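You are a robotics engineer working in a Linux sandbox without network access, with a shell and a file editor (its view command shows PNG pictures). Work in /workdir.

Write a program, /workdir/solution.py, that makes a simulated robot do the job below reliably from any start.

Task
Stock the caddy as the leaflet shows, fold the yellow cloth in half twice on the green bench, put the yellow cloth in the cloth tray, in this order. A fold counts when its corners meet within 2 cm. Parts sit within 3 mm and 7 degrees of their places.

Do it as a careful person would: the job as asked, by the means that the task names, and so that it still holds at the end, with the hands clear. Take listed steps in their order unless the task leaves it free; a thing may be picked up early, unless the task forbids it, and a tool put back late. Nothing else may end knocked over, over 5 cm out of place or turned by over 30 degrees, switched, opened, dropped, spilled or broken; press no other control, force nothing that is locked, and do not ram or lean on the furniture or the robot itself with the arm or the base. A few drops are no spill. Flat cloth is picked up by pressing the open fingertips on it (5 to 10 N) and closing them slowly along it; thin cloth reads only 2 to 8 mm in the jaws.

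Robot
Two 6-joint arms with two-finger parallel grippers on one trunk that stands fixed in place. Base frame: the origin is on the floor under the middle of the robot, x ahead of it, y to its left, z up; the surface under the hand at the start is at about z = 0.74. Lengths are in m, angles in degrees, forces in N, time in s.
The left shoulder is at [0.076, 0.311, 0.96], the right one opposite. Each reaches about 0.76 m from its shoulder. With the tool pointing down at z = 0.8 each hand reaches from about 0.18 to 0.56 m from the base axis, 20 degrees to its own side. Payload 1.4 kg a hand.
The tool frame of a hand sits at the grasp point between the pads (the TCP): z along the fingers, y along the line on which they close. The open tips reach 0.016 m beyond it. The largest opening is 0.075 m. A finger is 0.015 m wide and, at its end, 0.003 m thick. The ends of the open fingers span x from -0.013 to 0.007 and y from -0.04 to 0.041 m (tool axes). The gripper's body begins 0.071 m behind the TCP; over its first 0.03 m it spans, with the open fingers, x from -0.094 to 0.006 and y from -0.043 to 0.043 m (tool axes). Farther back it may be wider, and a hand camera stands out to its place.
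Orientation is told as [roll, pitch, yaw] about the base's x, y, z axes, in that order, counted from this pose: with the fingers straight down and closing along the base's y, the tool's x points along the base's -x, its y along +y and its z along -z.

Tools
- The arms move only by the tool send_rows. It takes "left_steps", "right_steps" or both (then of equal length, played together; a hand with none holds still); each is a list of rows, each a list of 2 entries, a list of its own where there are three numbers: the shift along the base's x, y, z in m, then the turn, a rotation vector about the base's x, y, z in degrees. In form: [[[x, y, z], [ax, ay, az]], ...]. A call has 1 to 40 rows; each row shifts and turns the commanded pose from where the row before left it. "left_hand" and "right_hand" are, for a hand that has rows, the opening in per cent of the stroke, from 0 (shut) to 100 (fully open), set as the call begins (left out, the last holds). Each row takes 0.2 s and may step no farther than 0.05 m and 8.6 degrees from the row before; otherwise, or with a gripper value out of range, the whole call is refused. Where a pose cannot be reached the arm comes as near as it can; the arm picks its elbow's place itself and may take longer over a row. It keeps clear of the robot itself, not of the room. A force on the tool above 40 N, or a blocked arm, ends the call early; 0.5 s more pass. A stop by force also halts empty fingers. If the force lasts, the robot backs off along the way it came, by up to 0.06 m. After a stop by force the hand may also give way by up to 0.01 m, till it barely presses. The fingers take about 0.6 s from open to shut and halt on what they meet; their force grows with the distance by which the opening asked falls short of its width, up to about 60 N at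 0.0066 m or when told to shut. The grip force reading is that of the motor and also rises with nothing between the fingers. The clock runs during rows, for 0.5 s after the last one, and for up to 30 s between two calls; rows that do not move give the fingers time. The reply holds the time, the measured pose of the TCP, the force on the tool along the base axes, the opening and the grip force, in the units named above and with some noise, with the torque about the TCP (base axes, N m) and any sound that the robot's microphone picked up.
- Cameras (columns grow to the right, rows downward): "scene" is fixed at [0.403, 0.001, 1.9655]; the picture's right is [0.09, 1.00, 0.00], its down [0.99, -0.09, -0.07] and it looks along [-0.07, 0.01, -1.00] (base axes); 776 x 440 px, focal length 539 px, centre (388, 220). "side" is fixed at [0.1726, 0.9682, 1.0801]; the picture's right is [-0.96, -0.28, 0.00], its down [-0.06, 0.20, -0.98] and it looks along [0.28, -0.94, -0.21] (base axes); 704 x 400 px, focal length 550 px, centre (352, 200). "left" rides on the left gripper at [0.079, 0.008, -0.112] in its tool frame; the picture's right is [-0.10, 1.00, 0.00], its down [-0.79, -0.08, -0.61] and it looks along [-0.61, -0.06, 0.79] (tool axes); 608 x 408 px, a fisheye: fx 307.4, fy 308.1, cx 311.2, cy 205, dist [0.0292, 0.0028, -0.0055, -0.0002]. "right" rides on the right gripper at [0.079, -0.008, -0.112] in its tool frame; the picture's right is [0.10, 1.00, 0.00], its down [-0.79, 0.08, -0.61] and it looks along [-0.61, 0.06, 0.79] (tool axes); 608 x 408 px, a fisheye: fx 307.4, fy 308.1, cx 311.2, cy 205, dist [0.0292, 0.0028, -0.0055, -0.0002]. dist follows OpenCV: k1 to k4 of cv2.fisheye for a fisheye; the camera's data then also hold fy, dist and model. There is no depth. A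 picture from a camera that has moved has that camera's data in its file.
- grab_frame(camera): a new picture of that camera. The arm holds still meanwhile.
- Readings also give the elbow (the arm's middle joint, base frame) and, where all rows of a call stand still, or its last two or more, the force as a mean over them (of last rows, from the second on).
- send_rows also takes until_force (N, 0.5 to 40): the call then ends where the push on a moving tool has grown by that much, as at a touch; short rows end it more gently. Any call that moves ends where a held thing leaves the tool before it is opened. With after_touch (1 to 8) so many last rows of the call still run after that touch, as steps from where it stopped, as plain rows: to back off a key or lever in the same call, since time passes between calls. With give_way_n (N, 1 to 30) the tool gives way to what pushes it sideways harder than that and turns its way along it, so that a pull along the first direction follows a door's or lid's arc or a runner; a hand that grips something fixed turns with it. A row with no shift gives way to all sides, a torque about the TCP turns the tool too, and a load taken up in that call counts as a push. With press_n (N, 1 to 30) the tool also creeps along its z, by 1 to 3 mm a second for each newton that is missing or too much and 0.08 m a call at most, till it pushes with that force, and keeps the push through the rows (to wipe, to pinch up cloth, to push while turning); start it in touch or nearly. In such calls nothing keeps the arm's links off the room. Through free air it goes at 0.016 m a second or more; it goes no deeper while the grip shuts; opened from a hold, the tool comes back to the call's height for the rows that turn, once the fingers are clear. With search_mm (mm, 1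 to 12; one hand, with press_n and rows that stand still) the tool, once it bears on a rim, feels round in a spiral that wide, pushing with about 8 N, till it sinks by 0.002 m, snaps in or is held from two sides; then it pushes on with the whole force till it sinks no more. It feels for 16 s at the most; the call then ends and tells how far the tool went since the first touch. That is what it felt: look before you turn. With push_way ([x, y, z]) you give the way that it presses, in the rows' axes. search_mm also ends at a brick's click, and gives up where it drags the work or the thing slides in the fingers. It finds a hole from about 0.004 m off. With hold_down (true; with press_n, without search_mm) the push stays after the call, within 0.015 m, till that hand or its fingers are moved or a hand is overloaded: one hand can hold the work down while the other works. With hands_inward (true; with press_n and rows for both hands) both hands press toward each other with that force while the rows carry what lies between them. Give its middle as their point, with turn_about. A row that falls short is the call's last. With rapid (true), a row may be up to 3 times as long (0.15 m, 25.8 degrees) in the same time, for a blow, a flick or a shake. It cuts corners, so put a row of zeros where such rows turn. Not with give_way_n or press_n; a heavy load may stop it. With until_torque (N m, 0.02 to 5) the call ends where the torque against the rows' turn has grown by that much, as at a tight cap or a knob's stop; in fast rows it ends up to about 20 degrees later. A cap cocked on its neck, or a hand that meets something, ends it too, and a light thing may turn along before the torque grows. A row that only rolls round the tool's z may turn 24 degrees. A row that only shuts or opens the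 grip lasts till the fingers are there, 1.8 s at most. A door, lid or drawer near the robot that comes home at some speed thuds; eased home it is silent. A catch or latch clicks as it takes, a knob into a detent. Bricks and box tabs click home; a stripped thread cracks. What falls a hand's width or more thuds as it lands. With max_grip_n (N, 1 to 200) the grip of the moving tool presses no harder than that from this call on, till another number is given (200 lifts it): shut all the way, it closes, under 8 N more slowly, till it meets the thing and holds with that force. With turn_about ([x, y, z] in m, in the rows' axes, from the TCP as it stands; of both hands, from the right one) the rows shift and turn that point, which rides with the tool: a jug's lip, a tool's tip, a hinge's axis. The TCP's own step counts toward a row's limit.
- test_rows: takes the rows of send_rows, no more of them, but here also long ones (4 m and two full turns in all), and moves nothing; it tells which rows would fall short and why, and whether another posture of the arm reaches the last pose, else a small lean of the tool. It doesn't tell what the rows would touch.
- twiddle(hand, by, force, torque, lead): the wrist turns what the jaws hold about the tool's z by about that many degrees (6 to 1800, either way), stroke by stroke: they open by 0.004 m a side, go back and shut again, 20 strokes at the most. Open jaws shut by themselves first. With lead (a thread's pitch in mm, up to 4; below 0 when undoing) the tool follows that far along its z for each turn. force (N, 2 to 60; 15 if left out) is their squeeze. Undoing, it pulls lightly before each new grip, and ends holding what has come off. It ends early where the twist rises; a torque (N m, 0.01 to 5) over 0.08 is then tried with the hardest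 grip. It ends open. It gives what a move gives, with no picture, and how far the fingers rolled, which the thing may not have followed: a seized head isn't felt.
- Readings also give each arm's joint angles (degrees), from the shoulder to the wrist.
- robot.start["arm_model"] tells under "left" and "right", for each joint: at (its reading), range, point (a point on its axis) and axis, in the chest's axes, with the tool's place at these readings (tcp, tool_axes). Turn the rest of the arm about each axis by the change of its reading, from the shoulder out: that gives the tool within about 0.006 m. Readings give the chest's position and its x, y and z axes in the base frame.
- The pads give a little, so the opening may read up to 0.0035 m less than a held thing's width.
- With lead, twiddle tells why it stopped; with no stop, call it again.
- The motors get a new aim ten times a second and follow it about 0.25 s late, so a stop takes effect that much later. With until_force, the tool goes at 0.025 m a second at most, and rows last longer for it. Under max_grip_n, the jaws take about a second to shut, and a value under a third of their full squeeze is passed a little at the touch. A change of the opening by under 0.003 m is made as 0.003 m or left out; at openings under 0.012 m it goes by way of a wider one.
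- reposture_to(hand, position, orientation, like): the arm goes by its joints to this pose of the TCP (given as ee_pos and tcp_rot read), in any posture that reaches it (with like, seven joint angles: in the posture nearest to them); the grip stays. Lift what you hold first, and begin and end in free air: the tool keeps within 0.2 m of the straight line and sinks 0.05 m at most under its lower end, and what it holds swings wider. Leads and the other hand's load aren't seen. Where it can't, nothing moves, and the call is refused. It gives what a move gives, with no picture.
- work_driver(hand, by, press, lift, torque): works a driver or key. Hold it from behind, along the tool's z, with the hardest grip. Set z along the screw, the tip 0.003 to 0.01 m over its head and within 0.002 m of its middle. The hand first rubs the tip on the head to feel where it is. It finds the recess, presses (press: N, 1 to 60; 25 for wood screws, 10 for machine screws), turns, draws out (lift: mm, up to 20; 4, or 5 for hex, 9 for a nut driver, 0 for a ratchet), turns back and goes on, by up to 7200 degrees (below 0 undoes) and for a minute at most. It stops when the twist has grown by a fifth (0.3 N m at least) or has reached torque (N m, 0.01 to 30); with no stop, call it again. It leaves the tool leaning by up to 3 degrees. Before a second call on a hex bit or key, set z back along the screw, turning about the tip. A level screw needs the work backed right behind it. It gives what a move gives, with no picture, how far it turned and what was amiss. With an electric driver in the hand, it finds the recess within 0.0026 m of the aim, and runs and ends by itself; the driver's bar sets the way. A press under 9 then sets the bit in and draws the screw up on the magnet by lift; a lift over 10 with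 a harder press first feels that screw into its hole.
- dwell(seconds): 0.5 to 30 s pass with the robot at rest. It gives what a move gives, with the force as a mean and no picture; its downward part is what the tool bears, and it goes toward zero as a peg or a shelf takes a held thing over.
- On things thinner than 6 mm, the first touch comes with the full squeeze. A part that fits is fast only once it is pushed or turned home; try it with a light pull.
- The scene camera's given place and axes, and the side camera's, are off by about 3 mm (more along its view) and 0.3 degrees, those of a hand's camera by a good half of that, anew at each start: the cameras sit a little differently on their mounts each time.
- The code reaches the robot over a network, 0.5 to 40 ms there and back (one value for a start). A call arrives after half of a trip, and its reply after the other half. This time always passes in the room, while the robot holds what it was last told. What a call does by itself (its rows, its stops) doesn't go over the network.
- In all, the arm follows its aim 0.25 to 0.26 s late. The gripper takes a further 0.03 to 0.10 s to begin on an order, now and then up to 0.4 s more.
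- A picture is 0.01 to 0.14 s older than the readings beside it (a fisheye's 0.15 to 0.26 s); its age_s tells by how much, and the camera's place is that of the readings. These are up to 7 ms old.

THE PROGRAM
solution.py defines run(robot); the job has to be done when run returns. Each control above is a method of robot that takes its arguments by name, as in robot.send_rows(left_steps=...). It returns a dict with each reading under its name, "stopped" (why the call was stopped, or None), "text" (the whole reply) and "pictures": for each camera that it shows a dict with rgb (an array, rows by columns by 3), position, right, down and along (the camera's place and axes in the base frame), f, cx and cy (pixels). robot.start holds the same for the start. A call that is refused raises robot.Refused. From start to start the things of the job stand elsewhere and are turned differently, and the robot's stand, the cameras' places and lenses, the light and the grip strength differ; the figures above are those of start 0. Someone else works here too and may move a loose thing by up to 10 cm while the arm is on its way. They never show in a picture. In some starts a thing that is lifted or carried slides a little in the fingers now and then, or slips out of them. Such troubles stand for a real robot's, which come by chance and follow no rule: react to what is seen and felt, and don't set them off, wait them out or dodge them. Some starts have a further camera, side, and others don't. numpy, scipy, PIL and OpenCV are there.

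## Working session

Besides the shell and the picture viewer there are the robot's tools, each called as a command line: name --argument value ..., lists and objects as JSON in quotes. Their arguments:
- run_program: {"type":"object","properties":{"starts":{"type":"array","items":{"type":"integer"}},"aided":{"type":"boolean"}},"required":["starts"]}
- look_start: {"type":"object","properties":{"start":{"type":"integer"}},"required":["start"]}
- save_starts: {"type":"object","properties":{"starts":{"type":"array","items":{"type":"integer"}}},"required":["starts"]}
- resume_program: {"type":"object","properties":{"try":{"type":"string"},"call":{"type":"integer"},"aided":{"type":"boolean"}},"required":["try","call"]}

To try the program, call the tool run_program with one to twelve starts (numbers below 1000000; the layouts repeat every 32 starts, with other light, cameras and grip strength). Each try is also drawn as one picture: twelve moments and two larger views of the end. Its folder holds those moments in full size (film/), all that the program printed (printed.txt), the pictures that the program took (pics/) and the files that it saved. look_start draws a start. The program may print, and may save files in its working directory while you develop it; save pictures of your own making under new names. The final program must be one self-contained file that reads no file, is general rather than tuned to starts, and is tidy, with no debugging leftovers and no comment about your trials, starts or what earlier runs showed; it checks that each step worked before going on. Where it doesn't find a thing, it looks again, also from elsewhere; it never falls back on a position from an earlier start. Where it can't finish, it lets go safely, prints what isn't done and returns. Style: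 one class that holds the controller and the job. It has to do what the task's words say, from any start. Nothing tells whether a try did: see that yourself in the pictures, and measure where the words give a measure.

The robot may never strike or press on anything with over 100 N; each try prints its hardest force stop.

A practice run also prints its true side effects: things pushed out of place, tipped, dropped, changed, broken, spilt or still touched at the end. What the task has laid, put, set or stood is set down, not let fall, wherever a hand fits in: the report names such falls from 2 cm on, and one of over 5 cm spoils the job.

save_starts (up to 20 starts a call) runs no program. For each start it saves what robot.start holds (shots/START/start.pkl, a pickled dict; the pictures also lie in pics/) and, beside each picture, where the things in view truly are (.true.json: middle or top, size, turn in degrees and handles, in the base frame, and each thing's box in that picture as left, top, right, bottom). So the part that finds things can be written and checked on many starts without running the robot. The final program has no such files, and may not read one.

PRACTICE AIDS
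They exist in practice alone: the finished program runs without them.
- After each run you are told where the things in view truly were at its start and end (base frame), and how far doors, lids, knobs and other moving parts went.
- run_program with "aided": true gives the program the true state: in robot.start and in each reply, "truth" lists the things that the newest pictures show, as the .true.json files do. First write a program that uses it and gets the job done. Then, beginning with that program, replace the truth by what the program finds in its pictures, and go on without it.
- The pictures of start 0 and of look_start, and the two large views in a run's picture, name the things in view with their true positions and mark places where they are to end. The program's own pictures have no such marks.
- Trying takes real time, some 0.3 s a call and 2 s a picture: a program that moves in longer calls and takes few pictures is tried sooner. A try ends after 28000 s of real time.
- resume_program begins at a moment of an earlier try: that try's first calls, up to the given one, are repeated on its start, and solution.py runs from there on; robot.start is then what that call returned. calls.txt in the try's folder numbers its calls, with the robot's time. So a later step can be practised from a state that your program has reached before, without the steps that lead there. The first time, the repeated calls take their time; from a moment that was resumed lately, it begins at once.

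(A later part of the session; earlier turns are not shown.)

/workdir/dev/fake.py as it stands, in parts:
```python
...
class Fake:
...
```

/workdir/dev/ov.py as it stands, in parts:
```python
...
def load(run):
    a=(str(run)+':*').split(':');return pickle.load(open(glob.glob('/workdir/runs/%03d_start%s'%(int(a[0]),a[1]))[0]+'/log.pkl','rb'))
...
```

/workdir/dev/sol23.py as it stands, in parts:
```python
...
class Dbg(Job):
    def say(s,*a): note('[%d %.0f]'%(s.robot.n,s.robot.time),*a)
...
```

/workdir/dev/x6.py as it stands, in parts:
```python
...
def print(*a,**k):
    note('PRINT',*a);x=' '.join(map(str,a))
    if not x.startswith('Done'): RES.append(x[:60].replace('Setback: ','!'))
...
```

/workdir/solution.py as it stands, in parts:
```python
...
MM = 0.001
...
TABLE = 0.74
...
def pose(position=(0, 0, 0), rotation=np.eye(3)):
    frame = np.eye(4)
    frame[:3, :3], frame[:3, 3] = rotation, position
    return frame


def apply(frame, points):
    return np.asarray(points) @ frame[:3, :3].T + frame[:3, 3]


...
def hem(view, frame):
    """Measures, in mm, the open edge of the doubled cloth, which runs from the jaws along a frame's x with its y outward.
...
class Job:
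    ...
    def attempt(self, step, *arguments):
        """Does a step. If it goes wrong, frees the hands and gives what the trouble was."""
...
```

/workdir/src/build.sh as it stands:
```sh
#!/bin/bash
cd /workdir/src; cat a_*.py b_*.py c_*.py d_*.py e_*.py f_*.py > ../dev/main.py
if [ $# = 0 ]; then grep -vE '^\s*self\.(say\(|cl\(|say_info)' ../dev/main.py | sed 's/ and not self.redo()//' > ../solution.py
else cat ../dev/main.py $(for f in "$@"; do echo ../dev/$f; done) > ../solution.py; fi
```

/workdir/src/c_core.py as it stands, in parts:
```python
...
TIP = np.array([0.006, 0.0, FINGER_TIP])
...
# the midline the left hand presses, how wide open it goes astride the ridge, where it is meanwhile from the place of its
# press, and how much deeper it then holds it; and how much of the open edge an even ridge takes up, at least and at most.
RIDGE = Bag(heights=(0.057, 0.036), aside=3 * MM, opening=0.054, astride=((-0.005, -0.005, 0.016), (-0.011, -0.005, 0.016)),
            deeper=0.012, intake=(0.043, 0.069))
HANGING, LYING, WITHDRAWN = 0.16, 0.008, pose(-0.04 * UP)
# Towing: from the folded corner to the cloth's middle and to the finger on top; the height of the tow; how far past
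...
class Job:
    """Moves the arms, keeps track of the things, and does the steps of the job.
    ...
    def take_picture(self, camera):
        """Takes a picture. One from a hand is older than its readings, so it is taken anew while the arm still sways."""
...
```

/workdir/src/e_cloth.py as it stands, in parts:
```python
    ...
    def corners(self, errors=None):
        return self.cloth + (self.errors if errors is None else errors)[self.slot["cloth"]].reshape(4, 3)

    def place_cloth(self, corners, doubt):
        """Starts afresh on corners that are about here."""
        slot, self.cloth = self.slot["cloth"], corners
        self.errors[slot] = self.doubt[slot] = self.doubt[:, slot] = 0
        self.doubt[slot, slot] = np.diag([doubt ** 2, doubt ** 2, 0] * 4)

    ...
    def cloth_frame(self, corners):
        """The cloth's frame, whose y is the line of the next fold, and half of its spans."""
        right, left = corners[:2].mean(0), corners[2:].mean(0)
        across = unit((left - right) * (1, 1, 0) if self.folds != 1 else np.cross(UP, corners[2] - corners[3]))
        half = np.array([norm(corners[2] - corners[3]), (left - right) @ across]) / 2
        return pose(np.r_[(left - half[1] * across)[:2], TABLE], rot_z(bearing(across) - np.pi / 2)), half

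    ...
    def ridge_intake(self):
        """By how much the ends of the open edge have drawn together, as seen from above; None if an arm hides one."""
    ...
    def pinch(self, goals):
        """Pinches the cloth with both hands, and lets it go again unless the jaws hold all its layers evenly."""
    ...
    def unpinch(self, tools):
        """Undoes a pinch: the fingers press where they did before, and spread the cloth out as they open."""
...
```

```bash
cd /workdir/src; grep -n "def raise_ridge" e_cloth.py; sed -n '/def raise_ridge/,/def run_up/p' e_cloth.py; grep -n "def take_picture" -A22 c_core.py; grep -n "def look(" -A22 c_core.py
```

```text
244:    def raise_ridge(self, tools):
    def raise_ridge(self, tools):
        """Pinches the doubled cloth at its closed edge, lifts both layers into a ridge, and sets the left hand astride that.

        Pinched flat at the open edge, only the top layer would follow the fingers.
        """
        self.grip({"left": RIDGE.opening, "right": 0}, force=GENTLE_GRIP, rows=5, fumbling=True)
        self.grip({"right": 0}, fumbling=True)
        self.cl("seed")
        axes = self.cloth_frame(self.corners())[0][:3, :3]
        for place, height in zip(RIDGE.astride, RIDGE.heights):
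            self.move({"left": shifted(tools["left"], axes @ place), "right": shifted(tools["right"], height * UP)}, pace=0.012, fumbling=True)
        self.cl("arch", "left")

    def ridge_intake(self):
        """By how much the ends of the open edge have drawn together, as seen from above; None if an arm hides one."""
        known, flat, along = (self.cloth, self.errors.copy(), self.doubt.copy()), self.corners(), self.cloth_frame(self.corners())[0][:3, 0]
        self.take_picture("scene")
        self.place_cloth(flat + np.outer((1, -1, -1, 1), np.mean(RIDGE.intake) / 2 * along), 0.03)
        seen, drawn = self.sight_cloth(), self.corners()
        self.cloth, self.errors, self.doubt = known
        return (SHEET - (drawn[2] - drawn[3]) @ along) if {(2, 1), (3, 3)} <= seen else None

    def pinch(self, goals):
        """Pinches the cloth with both hands, and lets it go again unless the jaws hold all its layers evenly."""
        pinch, tools = PINCHES[self.folds], self.draw_up(goals)
        if self.folds:
            self.raise_ridge(tools)
        self.grip(dict.fromkeys(["left"] if self.folds else HANDS, 0), force=GENTLE_GRIP, rows=5, fumbling=True)
        self.cl("soft")
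        gaps = [self.arms[hand].gap for hand in HANDS]
        self.grip(dict.fromkeys(HANDS, 0), fumbling=True)
        self.say("PINCH", *["%s soft %.1f firm %.1f %s" % (hand, gap * 1000, self.arms[hand].gap * 1000, self.arms[hand].force) for hand, gap in zip(HANDS, gaps)])
        self.cl("pinched", *HANDS)
        held = all(np.less(gaps, pinch.most)) and all(np.greater([self.arms[hand].gap for hand in HANDS], pinch.least)) and not self.redo()
        intake = self.ridge_intake() if held and self.folds and self.bad_pinches < 3 else None
        even = intake is None or RIDGE.intake[0] < intake < RIDGE.intake[1]
        if not (held and even) and self.bad_pinches < 5:
            self.bad_pinches += 1
            self.unpinch(tools)
            raise RuntimeError(f"the ridge took up {intake / MM:.0f} mm of the cloth" if held else "the fingers did not get all layers of the cloth")

    def unpinch(self, tools):
        """Undoes a pinch: the fingers press where they did before, and spread the cloth out as they open."""
        pinch, self.rumpled = PINCHES[self.folds], self.folds > 0
        self.move({hand: shifted(tool, 8 * MM * UP) for hand, tool in tools.items()}, pace=0.012, fumbling=True)
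        self.grip(dict(zip(HANDS, pinch.drawn)), rows=3, fumbling=True)
        self.press(tools, dict.fromkeys(HANDS, -pinch.push / 2 * UP))
        self.grip(dict.fromkeys(HANDS, pinch.spread), rows=4)
        self.rise(HANDS, 0.05)
        self.cl("undone", "left")

    def make_room(self):
        """Slides the cloth to where both hands can fold it, smoothing it if it is rumpled, and gives the plan for the fold."""
        for attempt in range(4):
            (frame, half), cost, obstacles = self.cloth_frame(self.survey_cloth()), self.bench_cost(), self.obstacles()
            self.cl("survey")
            plan = self.plan_fold(frame, half, cost, obstacles)
            self.say("HERE %.1f" % plan.strain, frame[:2, 3] * 1000, round(bearing(frame[:, 0]) / DEG), half * 2000)
            if plan.strain < (6 if self.folds else 8) + 2 * attempt and not self.rumpled or attempt == 3:
                break
            slide = self.plan_slide(frame, half, cost, obstacles)
            if slide.strain >= (np.inf if self.rumpled else plan.strain - 2):
                break
            self.say("SLIDE %.1f" % slide.strain, slide.end[:2, 3] * 1000, round(bearing(slide.end[:, 0]) / DEG))
            self.rumpled = False
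            self.slide_cloth(slide)
            self.cloth_yaw = bearing(slide.end[:, 0])
        if plan.strain == np.inf:
            raise RuntimeError("there is no room to fold the cloth")
        self.say("PLAN %.1f" % plan.strain, plan.end[:2, 3] * 1000, [round(t / DEG) for t in plan.tilts.values()])
        return plan

    def fold(self):
        """Pinches the cloth at both ends of its midline, lifts it till both halves hang, and lays it down sideways."""
        def goals():
            frame, half = self.cloth_frame(self.corners())
            return {hand: frame @ self.fold_grasp(hand, tilt, half[1]) for hand, tilt in plan.tilts.items()}

        def hold(hand, frame, stretch):
            if hand == "left" and self.folds:
                frame, stretch = frame @ pose(-RIDGE.deeper * UP), stretch + RIDGE.astride[-1][1]
                frame[2, 3] = max(frame[2, 3], TABLE + LYING)
            return frame @ self.fold_grasp(hand, plan.tilts[hand], width + stretch)

        def take(frames, stretch=PINCHES[self.folds].stretch, **options):
            self.carry({hand: [hold(hand, frame, stretch) for frame in frames] for hand in HANDS}, **options)

        plan = self.make_room()
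        self.pinch(goals)
        fold, half = self.cloth_frame(self.corners())
        width, path = half[1] if self.folds else SHEET / 2, plan.laying
        first, top = shifted(fold, (0.015 + self.folds * RIDGE.heights[-1]) * UP), shifted(fold, HANGING * UP)
        take([first], pace=0.008)
        take([blend(first, top, share) for share in np.linspace(0.25, 1, 4)], pace=0.025)
        take([blend(top, path[0], share) for share in np.linspace(0.125, 1, 8)], pace=0.025, settle=3)
        self.cl("lifted", *HANDS)
        take(path, pace=0.015)
        take(path[-1:], 0, pace=0.01)
        self.cl("laid", *HANDS)
        self.grip(dict.fromkeys(HANDS, 0.025), rows=3)
        self.move({hand: self.frame(hand) @ WITHDRAWN for hand in HANDS}, pace=0.015)
        self.rise(HANDS, 0.05)
        self.folds, self.cloth_yaw = self.folds + 1, bearing(plan.end[:, 0]) - np.pi / 2

    def spans(self):
        """Surveys the cloth and gives its two spans, the longer one first."""
        return np.sort(2 * self.cloth_frame(self.survey_cloth())[1])[::-1]

    def fold_cloth(self):
        self.survey_cloth()
        places = [self.corners().mean(0)] + [self.frame(name)[:3, 3] for name in self.things if name == "tray"]
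        for place, side in itertools.product(places[::-1], (-0.25, 0.25)):
            self.peer("right", place, side)
            self.sight_cloth()
        for _ in range(9):
            self.attempt(self.fold)
            spans = self.spans()
            self.say("SPANS", spans * 1000)
            self.folds = int((spans < 0.75 * SHEET).sum())
            if self.folds == 2:
                break
        if spans[0] > SHEET / 2 + 0.03:
            raise RuntimeError("its corners do not meet")

    # ---- towing the cloth into the tray

    def tow_hold(self):
        """A frame at the corner where both folds meet, with its x along the cloth's diagonal."""
        corners = self.corners() * (1, 1, 0) + TABLE * UP
        return pose(corners[1], rot_z(bearing(unit(corners[0] - corners[1]) + unit(corners[2] - corners[1]))))

    @staticmethod
    def run_up(askew):
188:    def take_picture(self, camera):
189-        """Takes a picture. One from a hand is older than its readings, so it is taken anew while the arm still sways."""
190-        for _ in range(4):
191-            picture = self.robot.grab_frame(camera=camera)["pictures"][camera]
192-            if camera not in HANDS:
193-                break
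194-            before, tool = forward(camera, self.arms[camera].q), camera_pose(picture) @ inv(self.arms[camera].mount)
195-            self.note_joints(camera, inverse(camera, tool))
196-            if norm((tool - before)[:3, 3]) < 1.5 * MM:
197-                break
198-            self.robot.dwell(seconds=0.5)
199-        view = self.view = view_of(picture, self.tone[camera])
200-        self.tone[camera], view.pose, view.camera, view.seen, view.missed = view.tone, self.eye(camera), camera, {}, set()
201-        hulls = [self.leaflet] if camera == "scene" and self.leaflet is not None else []
202-        for hand, arm in self.arms.items():
203-            if hand == camera:
204-                view.shade = 0.8
205-                own = hand_hulls(arm.gap)
206-                hulls += [apply(self.frame(hand), hull) for hull in own[:1] + own[len(HAND_BOXES):]]
207-            else:
208-                hulls += arm_hulls(hand, self.joints(hand), arm.gap)
209-        mask_out(view, hulls)
210-
211:    def look(self, camera):
212-        """Takes a picture and measures the known things in it. Gives the names of those seen."""
213-        self.take_picture(camera)
214-        for name in KINDS:
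215-            if name in self.children(camera):
216-                self.measure_held(name)
217-            elif name in self.things and self.things[name].parent != "left":
218-                self.measure(name)
219-        return set(self.view.seen)
220-
221-    def measure(self, name):
222-        frame = self.frame(name)
223-        self.accept(name, self.fit(name, frame, resting_doubt(frame, 0.25 * MM, 0.1 * DEG, tipping=0)))
224-
225-    def held(self, name):
226-        """The left tool's pose in the frame of an item."""
227-        return inv(self.frame(name)) @ self.frame("left")
228-
229-    def sliding_doubt(self, name, slide, swing):
230-        """The covariance of the twist of a held item that may have slid down the pads and swung between them."""
231-        grasp, up = self.held(name), self.frame(name)[2, :3]
232-        hinges = grasp[:3, 1] * swing, np.cross(grasp[:3, 1], UP) * swing * 0.1 * ITEMS[name].round
233-        twists = np.array([np.r_[slide * way, 0, 0, 0] for way in (up, 0.15 * np.cross(up, grasp[:3, 1]), 0.05 * grasp[:3, 1])]
```

```bash
cd /workdir/dev; grep -l "pin%d.pkl" *.py; for f in $(grep -l "pin%d.pkl" *.py); do if grep -q "pickle.dump" $f; then echo == $f; cat $f; fi; done; cat fake.py | head -70
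```

```text
it4.py
it5.py
it6.py
# dry run with a fake robot: catches slips of the pen only
import sys,geo,numpy as np
exec(open('../solution.py').read())
class Fake:
    class Refused(Exception): pass
    def __init__(s,i):
        s.start=geo.load(i);s.T={h:read_tool(s.start,h) for h in HANDS};s.g=dict.fromkeys(HANDS,.075);s.t=0
        s.m={h:inv(s.T[h])@camera_pose(s.start['pictures'][h]) for h in HANDS};s.truth=[dict(v,name=k) for k,v in geo.truth(i).items()]
    def reply(s,**k):
        r=dict(stopped=None,text='',time=s.t,truth=s.truth,**k)
        for h in HANDS:
            T=forward(h,inverse(h,s.T[h]));r[h+'_ee_pos']=T[:3,3];r[h+'_tcp_rot']=Rotation.from_matrix(T[:3,:3]@FINGERS_DOWN).as_euler('xyz',degrees=True);r[h+'_finger_gap']=s.g[h];r[h+'_ft_force']=[0,0,0];r[h+'_grip_force']=0
        return r
    def send_rows(s,**k):
        assert set(k)<={'left_steps','right_steps','left_hand','right_hand','max_grip_n','until_force','press_n','search_mm','push_way'},k
        assert len({len(k[h+'_steps']) for h in HANDS if h+'_steps' in k})==1
        for h in HANDS:
            for d,w in k.get(h+'_steps',[]):
                assert norm(d)<=.05 and norm(w)<=8.6,(d,w)
                s.T[h]=pose(s.T[h][:3,3]+d,turn(np.array(w)*DEG)@s.T[h][:3,:3])
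            if h+'_hand' in k: assert 0<=k[h+'_hand']<=100;s.g[h]=max(getattr(s,'least',.004),k[h+'_hand']*.00075)
        s.t+=.5+.2*len(k.get('left_steps') or k['right_steps']);return s.reply()
    def reposture_to(s,hand,position,orientation): s.T[hand]=pose(position,Rotation.from_euler('xyz',orientation,degrees=True).as_matrix()@FINGERS_DOWN);return s.reply()
    def dwell(s,seconds): s.t+=seconds;return s.reply()
    def grab_frame(s,camera):
        p=dict(s.start['pictures'][camera])
        if camera in HANDS:
            E=forward(camera,inverse(camera,s.T[camera]))@s.m[camera];p.update(position=E[:3,3],right=E[:3,0],down=E[:3,1],along=E[:3,2],rgb=p['rgb']*0+60)
        return s.reply(pictures={camera:p})
if __name__=='__main__':
    if 'Dbg' in globals():
        def sv(s):
            s.look_from_above();a,b=((.148,.148),(.148,.072),(.072,.072))[s.folds]
            f=pose((.44,-.03,TABLE),rot_z(s.cloth_yaw)) if s.ground==TABLE else pose(s.frame('tray')[:3,3],rot_z(s.cloth_yaw))
            if s.folds==2 and s.ground==TABLE and hasattr(s,'slid'): f=pose(s.slid[:3,3],rot_z(s.cloth_yaw))
            s.place_cloth(apply(f,[(-a,-b,0),(a,-b,0),(a,b,0),(-a,b,0)]),.01);return s.corners()
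        Dbg.survey_cloth=sv
        def sl(s,p):
            Job.slide_cloth(s,p)
            if s.folds==2: s.slid=p.end
        Dbg.slide_cloth=sl
        room_map=lambda *a:(lambda p:(np.array([.395,.605])-abs(p[...,:2]-(.63,0))).min(-1))
        def lk(s,c):
            if c=='scene' and not s.things: return Job.look(s,c)
            if c=='scene' or s.view is None: s.take_picture(c)
            s.view.seen={n:Bag(quality=.8,edges=.8) for n in s.things}
            if c=='left':
                for n in s.children("left"): s.loosen(n,s.sliding_doubt(n,MM,DEG));s.things[n].quality=.8
            return set(s.things)
        Dbg.look=lk;Dbg.sight_cloth=lambda s:set()
        def fd(s,n,*a,**k):
            t=s.robot.r.truth;t=[x for x in t if x['name']==TN[n]][0];m=t.get('centre',t.get('top'))
            if n in('caddy','tray') and Job.find(s,n): return True
            s.enter(n,None,pose((m[0],m[1],TABLE),rot_z(t.get('yaw',0)*DEG)),np.eye(6)*1e-6);return True
        Dbg.find=fd
        _pk=Dbg.pick
        def pk(s,n,g): s.robot.r.least=s.width(n,g);return _pk(s,n,g)
        Dbg.pick=pk
        _lg=Dbg.let_go
        def lg(s,*a): s.robot.r.least=.004;return _lg(s,*a)
        Dbg.let_go=lg
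        if 0: Dbg.obstacles=lambda s,*a:apply(s.frame('tray'),TRAY.points) if 'tray' in s.things else np.zeros((1,3))
    import os;os.chdir('/tmp');r=Fake(int(sys.argv[1]));run(r);print('sim time',r.t)
```

```bash
cd /workdir/src; python - <<'E'
import re
s=open('e_cloth.py').read()
a=s.index('    def ridge_intake(self):');b=s.index('    def pinch(self, goals):')
s=s[:a]+'''    def ridge_is_even(self):
        """Tells from the open edge, on both sides of the left jaws, whether they have drawn up both layers alike."""
        self.take_picture("left")
        frame = pose(np.r_[apply(self.frame("left"), TIP)[:2], TABLE + 2 * MM], self.cloth_frame(self.corners())[0][:3, :3])
        near, far = hem(self.view, frame @ np.diag([-1, 1, 1, 1])), hem(self.view, frame)
        self.say("HEM", near.reach, far.reach, "%.1f %.1f %.0f %.0f" % (near.step, far.step, near.gape, far.gape))
        return (max(near.step, far.step) <= HEM.step and max(near.gape, far.gape) <= HEM.gape
                and HEM.lopsided[0] < far.reach - near.reach < HEM.lopsided[1] and near.reach + far.reach <= HEM.length)

'''+s[b:]
old=s[s.index('        intake = self.ridge_intake()'):s.index('    def unpinch(self, tools):')]
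new='''        even = not (held and self.folds and self.bad_pinches < 5) or self.ridge_is_even()
        if not (held and even) and self.bad_pinches < 6:
            self.bad_pinches += 1
            self.unpinch(tools)
            raise RuntimeError("the layers lie unevenly beside the fingers" if held else "the fingers did not get all layers of the cloth")

'''
s=s.replace(old,new).replace('        for _ in range(9):\n            self.attempt(self.fold)','        for _ in range(10):\n            self.attempt(self.fold)')
open('e_cloth.py','w').write(s)
c=open('c_core.py').read()
a=c.index("# press, and how much deeper it then holds it;");b=c.index('HANGING, LYING')
c=c[:a]+'''# press, and how much deeper it then holds it.
RIDGE = Bag(heights=(0.057, 0.036), aside=2 * MM, opening=0.054, astride=((-0.005, -0.005, 0.016), (-0.011, -0.005, 0.016)),
            deeper=0.012)
# The open edge beside an even ridge, in mm: the most by which its layers step and gape, by how much its far side may be
# longer than its near side, and the most that both measure together.
HEM = Bag(step=2.7, gape=21, lopsided=(-14, 9), length=266)
'''+c[b:]
open('c_core.py','w').write(c)
E
./build.sh; grep -nE 'say|redo|self\.cl\(|truth|intake' ../solution.py; cd ../dev; cat > t1.py <<'E'
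import fake,pickle,time
from fake import *
r=Fake(29);j=Job(r);j.folds=1
f=pose((.44,-.03,TABLE));a,b=.148,.072
j.place_cloth(apply(f,[(-a,-b,0),(a,-b,0),(a,b,0),(-a,b,0)]),.01)
print(j.ridge_is_even())
D=sum([pickle.load(open('/tmp/pin%d.pkl'%i,'rb')) for i in range(4)],[])
print(D[0].keys()); print([ (x['name'],np.round(x['u'],2),np.round(x['tip'],3)) for x in D[:4]])
E
OMP_NUM_THREADS=1 python t1.py; cat it4.py | head -20; grep -n "def sample" -A8 ../solution.py
```

```text
True
dict_keys(['name', 'k', 'p', 'eye', 'tip', 'u', 'tone', 'intake', 'lag', 'lag2', 'F', 'T', 'gap'])
[('54:1021', array([ 0.95, -0.31,  0.  ]), array([ 0.417, -0.018,  0.756])), ('54:1021', array([ 1.  , -0.07,  0.  ]), array([ 0.41 , -0.02 ,  0.751])), ('54:1021', array([ 1., -0.,  0.]), array([ 0.414, -0.002,  0.755])), ('54:1021', array([ 1.  , -0.03,  0.  ]), array([ 0.408, -0.003,  0.755]))]
import pickle,numpy as np,cv2
exec(open('../solution.py').read())
D=sum([pickle.load(open('/tmp/pin%d.pkl'%i,'rb')) for i in range(4)],[]);D=[x for x in D if x['name']!='56:2027'];print(len(D))
D.sort(key=lambda x:-max(x['lag'],x['lag2']));t=[]
for x in D[:24]+D[30::3][:16]:
    view=view_of(x['p'],x['tone']);u=x['u'];v=np.cross(UP,u);o=x['tip']*(1,1,0)+(TABLE+.002)*UP
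    X,Y=np.meshgrid(np.arange(-.145,.145,.0009),np.arange(.05,-.04,-.0009))
    q=pixels(view,apply(inv(x['eye']),o+X[...,None]*u+Y[...,None]*v)).astype(np.float32)
    im=cv2.remap(x['p']['rgb'],q[...,0],q[...,1],cv2.INTER_CUBIC)[...,::-1].copy();F=x['F']
    cv2.putText(im,'%s in%.0f lag%.0f/%.0f %s'%(x['name'],x['intake'],x['lag'],x['lag2'],'' if F is None else 'F%.0f'%max(norm(a-b) for a in F for b in F)),(2,12),0,.42,(255,255,255));t.append(im)
while len(t)%4:t.append(t[0]*0)
cv2.imwrite('m3.png',np.vstack([np.hstack(t[i:i+4]) for i in range(0,len(t),4)]))
478:def sample(image, spots):
479-    """The image's values at pixel positions of any shape; zero outside it."""
480-    flat = spots.reshape(-1, 2).astype(np.float32)
481-    padded = np.resize(flat, (len(flat) // 1024 + 1, 1024, 2)) if len(flat) else np.zeros((1, 1024, 2), np.float32)
482-    values = cv2.remap(image, padded, None, cv2.INTER_LINEAR).reshape(-1, *image.shape[2:])
483-    return values[:len(flat)].reshape(spots.shape[:-1] + image.shape[2:])
484-
485-
486-def mask_out(view, hulls):
```

```bash
cd /workdir; cp solution.py dev/sol_059.py; python -m py_compile solution.py && wc -l solution.py
```

```text
2071 solution.py
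```

run_program --starts '[3020,3021,3022,3023,3024,3025,3026,3027,3028,3029,3030,3031]' --aided false

```text
start 3020: the program ran to its end; ended at 485 s after 285 calls; force stops 0; side effects: none; picture: runs/059_start3020/film.png
truly, at the start (base frame, m): caddy middle [0.574, 0.258, 0.757], turned 13.0 degrees; blue tissue pack middle [0.404, 0.172, 0.775], turned -147.0 degrees; red air blower middle [0.458, 0.451, 0.797], turned 10.0 degrees; dropper bottle middle [0.349, 0.25, 0.787], turned -83.0 degrees; purple inspection torch middle [0.329, 0.475, 0.775], turned 64.0 degrees; swab tube middle [0.297, 0.168, 0.779], turned -116.0 degrees; finger cot jar middle [0.294, 0.399, 0.77], turned -86.0 degrees; yellow cloth middle [0.527, -0.049, 0.742], its own corners [[0.401, 0.118, 0.741], [0.361, -0.175, 0.741], [0.655, -0.2, 0.741], [0.692, 0.064, 0.741]], 95% lying open; green bench top [0.63, -0.05, 0.74], turned 90.0 degrees; cloth tray top [0.413, -0.336, 0.744], turned 84.0 degrees; cloth tray middle [0.413, -0.336, 0.751], turned -96.0 degrees
truly, at the end (base frame, m): caddy middle [0.574, 0.258, 0.757], turned 13.0 degrees; blue tissue pack middle [0.627, 0.3, 0.786], turned -167.0 degrees; red air blower middle [0.504, 0.272, 0.808], turned -17.0 degrees; dropper bottle middle [0.569, 0.287, 0.798], turned -50.0 degrees; purple inspection torch middle [0.519, 0.21, 0.786], turned -13.0 degrees; swab tube middle [0.582, 0.225, 0.79], turned -43.0 degrees; finger cot jar middle [0.641, 0.239, 0.781], turned 167.0 degrees; yellow cloth middle [0.416, -0.35, 0.748], its own corners [[0.386, -0.257, 0.747], [0.38, -0.255, 0.749], [0.378, -0.257, 0.75], [0.381, -0.259, 0.745]], 26% lying open; green bench top [0.63, -0.05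, 0.74], turned 90.0 degrees; cloth tray top [0.413, -0.336, 0.744], turned 84.0 degrees; cloth tray middle [0.413, -0.336, 0.751], turned -96.0 degrees
Done: stock the caddy.
Done: fold the cloth in half twice.
Done: put the cloth in its tray.

start 3021: the program ran to its end; ended at 485 s after 295 calls; force stops 0; side effects: none; picture: runs/059_start3021/film.png
truly, at the start (base frame, m): caddy middle [0.528, 0.235, 0.757], turned -67.0 degrees; blue tissue pack middle [0.283, 0.237, 0.775], turned 116.0 degrees; red air blower middle [0.359, 0.18, 0.797], turned -145.0 degrees; dropper bottle middle [0.426, 0.061, 0.787], turned -177.0 degrees; purple inspection torch middle [0.368, 0.246, 0.775], turned 26.0 degrees; swab tube middle [0.36, 0.071, 0.779], turned 149.0 degrees; finger cot jar middle [0.223, -0.042, 0.77], turned 82.0 degrees; yellow cloth middle [0.441, -0.143, 0.742], its own corners [[0.293, 0.005, 0.741], [0.294, -0.291, 0.741], [0.589, -0.275, 0.741], [0.589, -0.008, 0.741]], 96% lying open; green bench top [0.58, -0.15, 0.74], turned 90.0 degrees; cloth tray top [0.372, -0.493, 0.744], turned 74.0 degrees; red grating case middle [0.35, 0.81, 0.749], turned -98.0 degrees; black prism case middle [0.46, 0.8, 0.75], turned -80.0 degrees
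truly, at the end (base frame, m): caddy middle [0.528, 0.235, 0.757], turned -67.0 degrees; blue tissue pack middle [0.58, 0.192, 0.786], turned 113.0 degrees; red air blower middle [0.53, 0.308, 0.808], turned -82.0 degrees; dropper bottle middle [0.556, 0.247, 0.798], turned -134.0 degrees; purple inspection torch middle [0.47, 0.281, 0.786], turned 50.0 degrees; swab tube middle [0.496, 0.221, 0.79], turned -157.0 degrees; finger cot jar middle [0.519, 0.167, 0.781], turned 164.0 degrees; yellow cloth middle [0.366, -0.506, 0.747], its own corners [[0.352, -0.404, 0.747], [0.354, -0.404, 0.749], [0.35, -0.412, 0.75], [0.343, -0.409, 0.745]], 27% lying open; green bench top [0.58, -0.15, 0.74], turned 90.0 degrees; cloth tray top [0.372, -0.493, 0.744], turned 74.0 degrees; cloth tray middle [0.372, -0.493, 0.751], turned -106.0 degrees; red grating case middle [0.35, 0.81, 0.749], turned -98.0 degrees
Setback: a pose is out of reach.
Setback: a pose is out of reach.
Done: stock the caddy.
Done: fold the cloth in half twice.
Done: put the cloth in its tray.

start 3022: the program ran to its end; ended at 442 s after 270 calls; force stops 0; side effects: none; picture: runs/059_start3022/film.png
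truly, at the start (base frame, m): caddy middle [0.517, 0.258, 0.757], turned -89.0 degrees; blue tissue pack middle [0.62, 0.305, 0.775], turned -173.0 degrees; red air blower middle [0.326, 0.263, 0.797], turned -105.0 degrees; dropper bottle middle [0.591, 0.412, 0.787], turned 138.0 degrees; purple inspection torch middle [0.287, 0.131, 0.775], turned 112.0 degrees; swab tube middle [0.396, 0.433, 0.779], turned -114.0 degrees; finger cot jar middle [0.405, 0.122, 0.77], turned -170.0 degrees; yellow cloth middle [0.404, -0.094, 0.742], its own corners [[0.257, 0.055, 0.741], [0.256, -0.241, 0.741], [0.551, -0.227, 0.741], [0.553, 0.04, 0.741]], 95% lying open; green bench top [0.63, -0.05, 0.74], turned 90.0 degrees; cloth tray top [0.527, -0.392, 0.744], turned 97.0 degrees; cloth tray middle [0.527, -0.392, 0.751], turned -83.0 degrees
truly, at the end (base frame, m): caddy middle [0.517, 0.258, 0.757], turned -89.0 degrees; blue tissue pack middle [0.549, 0.198, 0.786], turned 91.0 degrees; red air blower middle [0.545, 0.323, 0.808], turned -74.0 degrees; dropper bottle middle [0.547, 0.258, 0.798], turned 119.0 degrees; purple inspection torch middle [0.482, 0.322, 0.786], turned -177.0 degrees; swab tube middle [0.483, 0.257, 0.79], turned -133.0 degrees; finger cot jar middle [0.485, 0.198, 0.781], turned -149.0 degrees; yellow cloth middle [0.542, -0.398, 0.748], its own corners [[0.517, -0.3, 0.747], [0.504, -0.305, 0.748], [0.505, -0.306, 0.75], [0.509, -0.305, 0.745]], 26% lying open; green bench top [0.63, -0.05, 0.74], turned 90.0 degrees; cloth tray top [0.527, -0.392, 0.744], turned 97.0 degrees; cloth tray middle [0.527, -0.392, 0.751], turned -83.0 degrees
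Done: stock the caddy.
Done: fold the cloth in half twice.
Done: put the cloth in its tray.

start 3023: the program ran to its end; ended at 509 s after 286 calls; force stops 0; side effects: none; picture: runs/059_start3023/film.png
truly, at the start (base frame, m): caddy middle [0.591, 0.237, 0.757], turned 64.0 degrees; blue tissue pack middle [0.431, 0.416, 0.775], turned -5.0 degrees; red air blower middle [0.294, 0.115, 0.797], turned -25.0 degrees; dropper bottle middle [0.42, 0.219, 0.787], turned -87.0 degrees; purple inspection torch middle [0.413, 0.272, 0.775], turned 45.0 degrees; swab tube middle [0.354, 0.333, 0.779], turned -34.0 degrees; finger cot jar middle [0.32, 0.231, 0.77], turned 57.0 degrees; yellow cloth middle [0.513, -0.1, 0.742], its own corners [[0.388, 0.067, 0.741], [0.346, -0.226, 0.741], [0.641, -0.252, 0.741], [0.679, 0.012, 0.741]], 95% lying open; green bench top [0.63, -0.1, 0.74], turned 90.0 degrees; cloth tray top [0.568, -0.429, 0.744], turned 128.0 degrees
truly, at the end (base frame, m): caddy middle [0.591, 0.237, 0.757], turned 64.0 degrees; blue tissue pack middle [0.591, 0.305, 0.786], turned -117.0 degrees; red air blower middle [0.535, 0.192, 0.808], turned 18.0 degrees; dropper bottle middle [0.565, 0.251, 0.798], turned -34.0 degrees; purple inspection torch middle [0.592, 0.164, 0.786], turned 60.0 degrees; swab tube middle [0.621, 0.223, 0.79], turned -49.0 degrees; finger cot jar middle [0.649, 0.276, 0.781], turned 91.0 degrees; yellow cloth middle [0.569, -0.431, 0.747], its own corners [[0.554, -0.329, 0.747], [0.561, -0.329, 0.75], [0.556, -0.336, 0.751], [0.547, -0.333, 0.745]], 28% lying open; green bench top [0.63, -0.1, 0.74], turned 90.0 degrees; cloth tray top [0.568, -0.429, 0.744], turned 128.0 degrees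; cloth tray middle [0.568, -0.429, 0.751], turned -52.0 degrees
Done: stock the caddy.
Done: fold the cloth in half twice.
Done: put the cloth in its tray.

start 3024: the program ran to its end; ended at 764 s after 399 calls; force stops 0; side effects: none; picture: runs/059_start3024/film.png
truly, at the start (base frame, m): caddy middle [0.546, 0.163, 0.757], turned -141.0 degrees; blue tissue pack middle [0.362, 0.292, 0.775], turned 40.0 degrees; red air blower middle [0.272, 0.236, 0.797], turned -149.0 degrees; dropper bottle middle [0.337, 0.102, 0.787], turned -171.0 degrees; purple inspection torch middle [0.292, 0.13, 0.775], turned -175.0 degrees; swab tube middle [0.415, 0.019, 0.779], turned 48.0 degrees; finger cot jar middle [0.44, 0.316, 0.77], turned -110.0 degrees; yellow cloth middle [0.495, -0.139, 0.742], its own corners [[0.33, -0.011, 0.741], [0.367, -0.304, 0.741], [0.658, -0.252, 0.741], [0.625, 0.013, 0.741]], 95% lying open; green bench top [0.63, -0.15, 0.74], turned 90.0 degrees; cloth tray top [0.576, -0.543, 0.744], turned 51.0 degrees
truly, at the end (base frame, m): caddy middle [0.546, 0.163, 0.757], turned -141.0 degrees; blue tissue pack middle [0.518, 0.101, 0.786], turned 38.0 degrees; red air blower middle [0.615, 0.181, 0.808], turned -90.0 degrees; dropper bottle middle [0.566, 0.139, 0.798], turned -147.0 degrees; purple inspection torch middle [0.576, 0.23, 0.786], turned -107.0 degrees; swab tube middle [0.525, 0.188, 0.79], turned 56.0 degrees; finger cot jar middle [0.478, 0.151, 0.781], turned -150.0 degrees; yellow cloth middle [0.59, -0.56, 0.749], its own corners [[0.644, -0.482, 0.747], [0.642, -0.466, 0.749], [0.623, -0.465, 0.747], [0.628, -0.476, 0.745]], 27% lying open; green bench top [0.63, -0.15, 0.74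], turned 90.0 degrees; cloth tray top [0.576, -0.543, 0.744], turned 51.0 degrees; cloth tray middle [0.576, -0.543, 0.751], turned -129.0 degrees
Done: stock the caddy.
Setback: the layers lie unevenly beside the fingers.
Setback: the layers lie unevenly beside the fingers.
Setback: the layers lie unevenly beside the fingers.
Done: fold the cloth in half twice.
Done: put the cloth in its tray.

start 3025: the program ran to its end; ended at 495 s after 297 calls; force stops 0; side effects: none; picture: runs/059_start3025/film.png
truly, at the start (base frame, m): caddy middle [0.53, 0.14, 0.757], turned -10.0 degrees; blue tissue pack middle [0.29, 0.123, 0.775], turned -154.0 degrees; red air blower middle [0.327, 0.199, 0.797], turned -38.0 degrees; dropper bottle middle [0.348, 0.101, 0.787], turned -104.0 degrees; purple inspection torch middle [0.36, 0.414, 0.775], turned -158.0 degrees; swab tube middle [0.427, 0.301, 0.779], turned 116.0 degrees; finger cot jar middle [0.415, 0.452, 0.77], turned -90.0 degrees; yellow cloth middle [0.446, -0.147, 0.744], its own corners [[0.294, -0.004, 0.741], [0.312, -0.3, 0.743], [0.597, -0.263, 0.766], [0.59, -0.007, 0.741]], 91% lying open; green bench top [0.63, -0.1, 0.74], turned 90.0 degrees; cloth tray top [0.473, -0.379, 0.744], turned 95.0 degrees
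truly, at the end (base frame, m): caddy middle [0.53, 0.14, 0.757], turned -10.0 degrees; blue tissue pack middle [0.595, 0.159, 0.786], turned 170.0 degrees; red air blower middle [0.471, 0.181, 0.808], turned -28.0 degrees; dropper bottle middle [0.535, 0.169, 0.798], turned -73.0 degrees; purple inspection torch middle [0.461, 0.117, 0.786], turned 175.0 degrees; swab tube middle [0.525, 0.106, 0.79], turned 107.0 degrees; finger cot jar middle [0.584, 0.096, 0.781], turned -169.0 degrees; yellow cloth middle [0.458, -0.393, 0.748], its own corners [[0.391, -0.318, 0.747], [0.402, -0.309, 0.749], [0.402, -0.313, 0.75], [0.388, -0.325, 0.745]], 27% lying open; green bench top [0.63, -0.1, 0.74], turned 90.0 degrees; cloth tray top [0.473, -0.379, 0.744], turned 95.0 degrees; cloth tray middle [0.473, -0.379, 0.751], turned -85.0 degrees
Done: stock the caddy.
Done: fold the cloth in half twice.
Done: put the cloth in its tray.

start 3026: the program ran to its end; ended at 734 s after 401 calls; force stops 0; side effects: none; picture: runs/059_start3026/film.png
truly, at the start (base frame, m): caddy middle [0.566, 0.394, 0.757], turned 16.0 degrees; blue tissue pack middle [0.391, 0.325, 0.775], turned -147.0 degrees; red air blower middle [0.321, 0.402, 0.797], turned 66.0 degrees; dropper bottle middle [0.312, 0.466, 0.787], turned 5.0 degrees; purple inspection torch middle [0.487, 0.18, 0.775], turned 57.0 degrees; swab tube middle [0.433, 0.251, 0.779], turned 180.0 degrees; finger cot jar middle [0.282, 0.249, 0.77], turned 127.0 degrees; yellow cloth middle [0.512, -0.005, 0.742], its own corners [[0.352, 0.13, 0.741], [0.378, -0.165, 0.741], [0.671, -0.124, 0.741], [0.648, 0.142, 0.741]], 95% lying open; green bench top [0.63, 0.0, 0.74], turned 90.0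 degrees; cloth tray top [0.452, -0.315, 0.744], turned 106.0 degrees; cloth tray middle [0.452, -0.315, 0.751], turned -74.0 degrees
truly, at the end (base frame, m): caddy middle [0.566, 0.394, 0.757], turned 16.0 degrees; blue tissue pack middle [0.616, 0.439, 0.786], turned -164.0 degrees; red air blower middle [0.495, 0.405, 0.808], turned 43.0 degrees; dropper bottle middle [0.556, 0.423, 0.798], turned -39.0 degrees; purple inspection torch middle [0.513, 0.344, 0.786], turned 96.0 degrees; swab tube middle [0.576, 0.362, 0.79], turned -153.0 degrees; finger cot jar middle [0.633, 0.379, 0.781], turned -146.0 degrees; yellow cloth middle [0.448, -0.312, 0.748], its own corners [[0.469, -0.2, 0.746], [0.485, -0.23, 0.752], [0.481, -0.238, 0.752], [0.46, -0.203, 0.745]], 29% lying open; green bench top [0.63, 0.0, 0.74], turned 90.0 degrees; cloth tray top [0.452, -0.315, 0.744], turned 106.0 degrees; cloth tray middle [0.452, -0.315, 0.751], turned -74.0 degrees
Done: stock the caddy.
Setback: the fingers did not get all layers of the cloth.
Setback: the layers lie unevenly beside the fingers.
Setback: the fingers did not get all layers of the cloth.
Setback: its corners do not meet.
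Not done: fold the cloth in half twice; its corners do not meet.
Done: put the cloth in its tray.

start 3027: the program ran to its end; ended at 521 s after 300 calls; force stops 0; side effects: none; picture: runs/059_start3027/film.png
truly, at the start (base frame, m): caddy middle [0.698, 0.357, 0.757], turned -88.0 degrees; blue tissue pack middle [0.523, 0.411, 0.775], turned -113.0 degrees; red air blower middle [0.42, 0.367, 0.797], turned 42.0 degrees; dropper bottle middle [0.451, 0.276, 0.787], turned -1.0 degrees; purple inspection torch middle [0.411, 0.49, 0.775], turned 164.0 degrees; swab tube middle [0.499, 0.317, 0.779], turned 59.0 degrees; finger cot jar middle [0.585, 0.282, 0.77], turned 53.0 degrees; yellow cloth middle [0.593, 0.027, 0.742], its own corners [[0.424, 0.15, 0.741], [0.471, -0.142, 0.741], [0.76, -0.08, 0.741], [0.718, 0.183, 0.741]], 95% lying open; green bench top [0.73, 0.05, 0.74], turned 90.0 degrees; cloth tray top [0.532, -0.315, 0.744], turned 75.0 degrees
truly, at the end (base frame, m): caddy middle [0.698, 0.357, 0.757], turned -88.0 degrees; blue tissue pack middle [0.73, 0.299, 0.786], turned -87.0 degrees; red air blower middle [0.726, 0.423, 0.808], turned 45.0 degrees; dropper bottle middle [0.729, 0.358, 0.798], turned -8.0 degrees; purple inspection torch middle [0.661, 0.421, 0.786], turned 147.0 degrees; swab tube middle [0.665, 0.356, 0.79], turned 62.0 degrees; finger cot jar middle [0.668, 0.296, 0.781], turned 56.0 degrees; yellow cloth middle [0.53, -0.329, 0.747], its own corners [[0.504, -0.231, 0.747], [0.511, -0.228, 0.749], [0.508, -0.236, 0.75], [0.497, -0.234, 0.745]], 28% lying open; green bench top [0.73, 0.05, 0.74], turned 90.0 degrees; cloth tray top [0.531, -0.318, 0.744], turned 74.0 degrees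; cloth tray middle [0.531, -0.318, 0.751], turned -106.0 degrees
Done: stock the caddy.
Done: fold the cloth in half twice.
Done: put the cloth in its tray.

start 3028: the program ran to its end; ended at 1188 s after 637 calls; force stops 0; side effects: none; picture: runs/059_start3028/film.png
truly, at the start (base frame, m): caddy middle [0.648, 0.258, 0.757], turned 80.0 degrees; blue tissue pack middle [0.343, 0.139, 0.775], turned -109.0 degrees; red air blower middle [0.442, 0.251, 0.797], turned 153.0 degrees; dropper bottle middle [0.512, 0.351, 0.787], turned 173.0 degrees; purple inspection torch middle [0.535, 0.186, 0.775], turned -19.0 degrees; swab tube middle [0.434, 0.331, 0.779], turned 130.0 degrees; finger cot jar middle [0.337, 0.269, 0.77], turned 88.0 degrees; yellow cloth middle [0.474, -0.057, 0.742], its own corners [[0.321, 0.085, 0.741], [0.332, -0.21, 0.741], [0.627, -0.184, 0.741], [0.617, 0.083, 0.741]], 95% lying open; green bench top [0.68, -0.05, 0.74], turned 90.0 degrees; cloth tray top [0.527, -0.369, 0.744], turned 126.0 degrees; cloth tray middle [0.527, -0.369, 0.751], turned -54.0 degrees
truly, at the end (base frame, m): caddy middle [0.648, 0.258, 0.757], turned 80.0 degrees; blue tissue pack middle [0.628, 0.322, 0.786], turned -100.0 degrees; red air blower middle [0.605, 0.2, 0.808], turned -172.0 degrees; dropper bottle middle [0.618, 0.264, 0.798], turned -180.0 degrees; purple inspection torch middle [0.669, 0.188, 0.786], turned -30.0 degrees; swab tube middle [0.68, 0.252, 0.79], turned 140.0 degrees; finger cot jar middle [0.693, 0.311, 0.781], turned 117.0 degrees; yellow cloth middle [0.536, -0.371, 0.749], its own corners [[0.535, -0.254, 0.745], [0.56, -0.282, 0.75], [0.562, -0.296, 0.751], [0.52, -0.263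, 0.745]], 29% lying open; green bench top [0.68, -0.05, 0.74], turned 90.0 degrees; cloth tray top [0.527, -0.369, 0.744], turned 126.0 degrees; cloth tray middle [0.527, -0.369, 0.751], turned -54.0 degrees
Setback: stopped in row 22 (left hand): the arm was blocked; the commanded pose is now the measured one.
Setback: stopped in row 14 (left hand): the arm was blocked; the commanded pose is now the measured one.
Setback: stopped in row 31 (left hand): the arm was blocked; the commanded pose is now the measured one.
Done: stock the caddy.
Setback: the fingers did not get all layers of the cloth.
Setback: the fingers did not get all layers of the cloth.
Setback: the layers lie unevenly beside the fingers.
Setback: the fingers did not get all layers of the cloth.
Setback: the fingers did not get all layers of the cloth.
Setback: the fingers did not get all layers of the cloth.
Done: fold the cloth in half twice.
Done: put the cloth in its tray.

start 3029: the program ran to its end; ended at 1029 s after 530 calls; force stops 0; side effects: none; picture: runs/059_start3029/film.png
truly, at the start (base frame, m): caddy middle [0.604, 0.347, 0.757], turned -1.0 degrees; blue tissue pack middle [0.385, 0.426, 0.775], turned 131.0 degrees; red air blower middle [0.424, 0.499, 0.797], turned -48.0 degrees; dropper bottle middle [0.397, 0.219, 0.787], turned 107.0 degrees; purple inspection torch middle [0.445, 0.388, 0.775], turned 122.0 degrees; swab tube middle [0.518, 0.47, 0.779], turned 113.0 degrees; finger cot jar middle [0.465, 0.21, 0.77], turned 63.0 degrees; yellow cloth middle [0.517, -0.001, 0.742], its own corners [[0.374, 0.152, 0.741], [0.365, -0.144, 0.741], [0.66, -0.138, 0.741], [0.67, 0.129, 0.741]], 94% lying open; green bench top [0.73, 0.0,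 0.74], turned 90.0 degrees; cloth tray top [0.565, -0.317, 0.744], turned 67.0 degrees
truly, at the end (base frame, m): caddy middle [0.604, 0.347, 0.757], turned -1.0 degrees; blue tissue pack middle [0.665, 0.375, 0.786], turned 179.0 degrees; red air blower middle [0.539, 0.377, 0.808], turned -70.0 degrees; dropper bottle middle [0.604, 0.376, 0.798], turned 116.0 degrees; purple inspection torch middle [0.539, 0.313, 0.786], turned 122.0 degrees; swab tube middle [0.604, 0.312, 0.79], turned 93.0 degrees; finger cot jar middle [0.663, 0.311, 0.781], turned 83.0 degrees; yellow cloth middle [0.561, -0.322, 0.747], its own corners [[0.553, -0.219, 0.746], [0.562, -0.22, 0.749], [0.555, -0.227, 0.75], [0.537, -0.224, 0.745]], 28% lying open; green bench top [0.73, 0.0, 0.74], turned 90.0 degrees; cloth tray top [0.563, -0.319, 0.744], turned 66.0 degrees
Done: stock the caddy.
Setback: the fingers did not get all layers of the cloth.
Setback: the layers lie unevenly beside the fingers.
Setback: the layers lie unevenly beside the fingers.
Setback: the layers lie unevenly beside the fingers.
Setback: the layers lie unevenly beside the fingers.
Setback: the fingers did not get all layers of the cloth.
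Done: fold the cloth in half twice.
Done: put the cloth in its tray.

start 3030: the program ran to its end; ended at 1035 s after 539 calls; force stops 0; side effects: none; picture: runs/059_start3030/film.png
truly, at the start (base frame, m): caddy middle [0.57, 0.166, 0.757], turned -22.0 degrees; blue tissue pack middle [0.547, 0.395, 0.775], turned 171.0 degrees; red air blower middle [0.395, 0.083, 0.797], turned -23.0 degrees; dropper bottle middle [0.462, 0.299, 0.787], turned 14.0 degrees; purple inspection torch middle [0.283, 0.038, 0.775], turned -20.0 degrees; swab tube middle [0.41, 0.217, 0.779], turned -71.0 degrees; finger cot jar middle [0.354, 0.39, 0.77], turned 116.0 degrees; yellow cloth middle [0.477, -0.114, 0.742], its own corners [[0.365, 0.063, 0.741], [0.301, -0.226, 0.741], [0.592, -0.275, 0.741], [0.651, -0.015, 0.741]], 95% lying open; green bench top [0.63, -0.1, 0.74], turned 90.0 degrees; cloth tray top [0.439, -0.457, 0.744], turned 70.0 degrees; cloth tray middle [0.439, -0.457, 0.751], turned -110.0 degrees
truly, at the end (base frame, m): caddy middle [0.57, 0.166, 0.757], turned -22.0 degrees; blue tissue pack middle [0.637, 0.171, 0.786], turned 158.0 degrees; red air blower middle [0.52, 0.218, 0.808], turned -16.0 degrees; dropper bottle middle [0.582, 0.194, 0.798], turned 2.0 degrees; purple inspection torch middle [0.496, 0.159, 0.786], turned 38.0 degrees; swab tube middle [0.558, 0.134, 0.79], turned -83.0 degrees; finger cot jar middle [0.613, 0.112, 0.781], turned 114.0 degrees; yellow cloth middle [0.45, -0.464, 0.749], its own corners [[0.448, -0.364, 0.747], [0.44, -0.363, 0.749], [0.441, -0.364, 0.751], [0.438, -0.371, 0.745]], 25% lying open; green bench top [0.63, -0.1, 0.74], turned 90.0 degrees; cloth tray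 top [0.439, -0.457, 0.744], turned 70.0 degrees; cloth tray middle [0.439, -0.457, 0.751], turned -110.0 degrees
Done: stock the caddy.
Setback: the layers lie unevenly beside the fingers.
Setback: the layers lie unevenly beside the fingers.
Setback: the fingers did not get all layers of the cloth.
Setback: the fingers did not get all layers of the cloth.
Setback: the layers lie unevenly beside the fingers.
Setback: the fingers did not get all layers of the cloth.
Done: fold the cloth in half twice.
Done: put the cloth in its tray.

start 3031: the program ran to its end; ended at 500 s after 301 calls; force stops 0; side effects: none; picture: runs/059_start3031/film.png
truly, at the start (base frame, m): caddy middle [0.671, 0.19, 0.757], turned -86.0 degrees; blue tissue pack middle [0.518, 0.15, 0.775], turned 10.0 degrees; red air blower middle [0.521, 0.416, 0.797], turned 102.0 degrees; dropper bottle middle [0.336, 0.108, 0.787], turned -30.0 degrees; purple inspection torch middle [0.405, 0.282, 0.775], turned 15.0 degrees; swab tube middle [0.508, 0.294, 0.779], turned 15.0 degrees; finger cot jar middle [0.453, 0.155, 0.77], turned 44.0 degrees; yellow cloth middle [0.475, -0.105, 0.742], its own corners [[0.313, 0.027, 0.741], [0.344, -0.268, 0.741], [0.636, -0.221, 0.741], [0.608, 0.045, 0.741]], 95% lying open; green bench top [0.68, -0.1, 0.74], turned 90.0 degrees; cloth tray top [0.476, -0.46, 0.744], turned 77.0 degrees; cloth tray middle [0.476, -0.46, 0.751], turned -103.0 degrees
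truly, at the end (base frame, m): caddy middle [0.671, 0.19, 0.757], turned -86.0 degrees; blue tissue pack middle [0.706, 0.132, 0.786], turned -87.0 degrees; red air blower middle [0.696, 0.257, 0.808], turned 86.0 degrees; dropper bottle middle [0.702, 0.192, 0.798], turned 14.0 degrees; purple inspection torch middle [0.632, 0.253, 0.786], turned 9.0 degrees; swab tube middle [0.637, 0.188, 0.79], turned 9.0 degrees; finger cot jar middle [0.642, 0.128, 0.781], turned 47.0 degrees; yellow cloth middle [0.484, -0.459, 0.747], its own corners [[0.456, -0.36, 0.747], [0.462, -0.36, 0.749], [0.46, -0.368, 0.75], [0.45, -0.365, 0.745]], 28% lying open; green bench top [0.68, -0.1, 0.74], turned 90.0 degrees; cloth tray top [0.476, -0.46, 0.744], turned 77.0 degrees; cloth tray middle [0.476, -0.46, 0.751], turned -103.0 degrees
Done: stock the caddy.
Done: fold the cloth in half twice.
Done: put the cloth in its tray.
```

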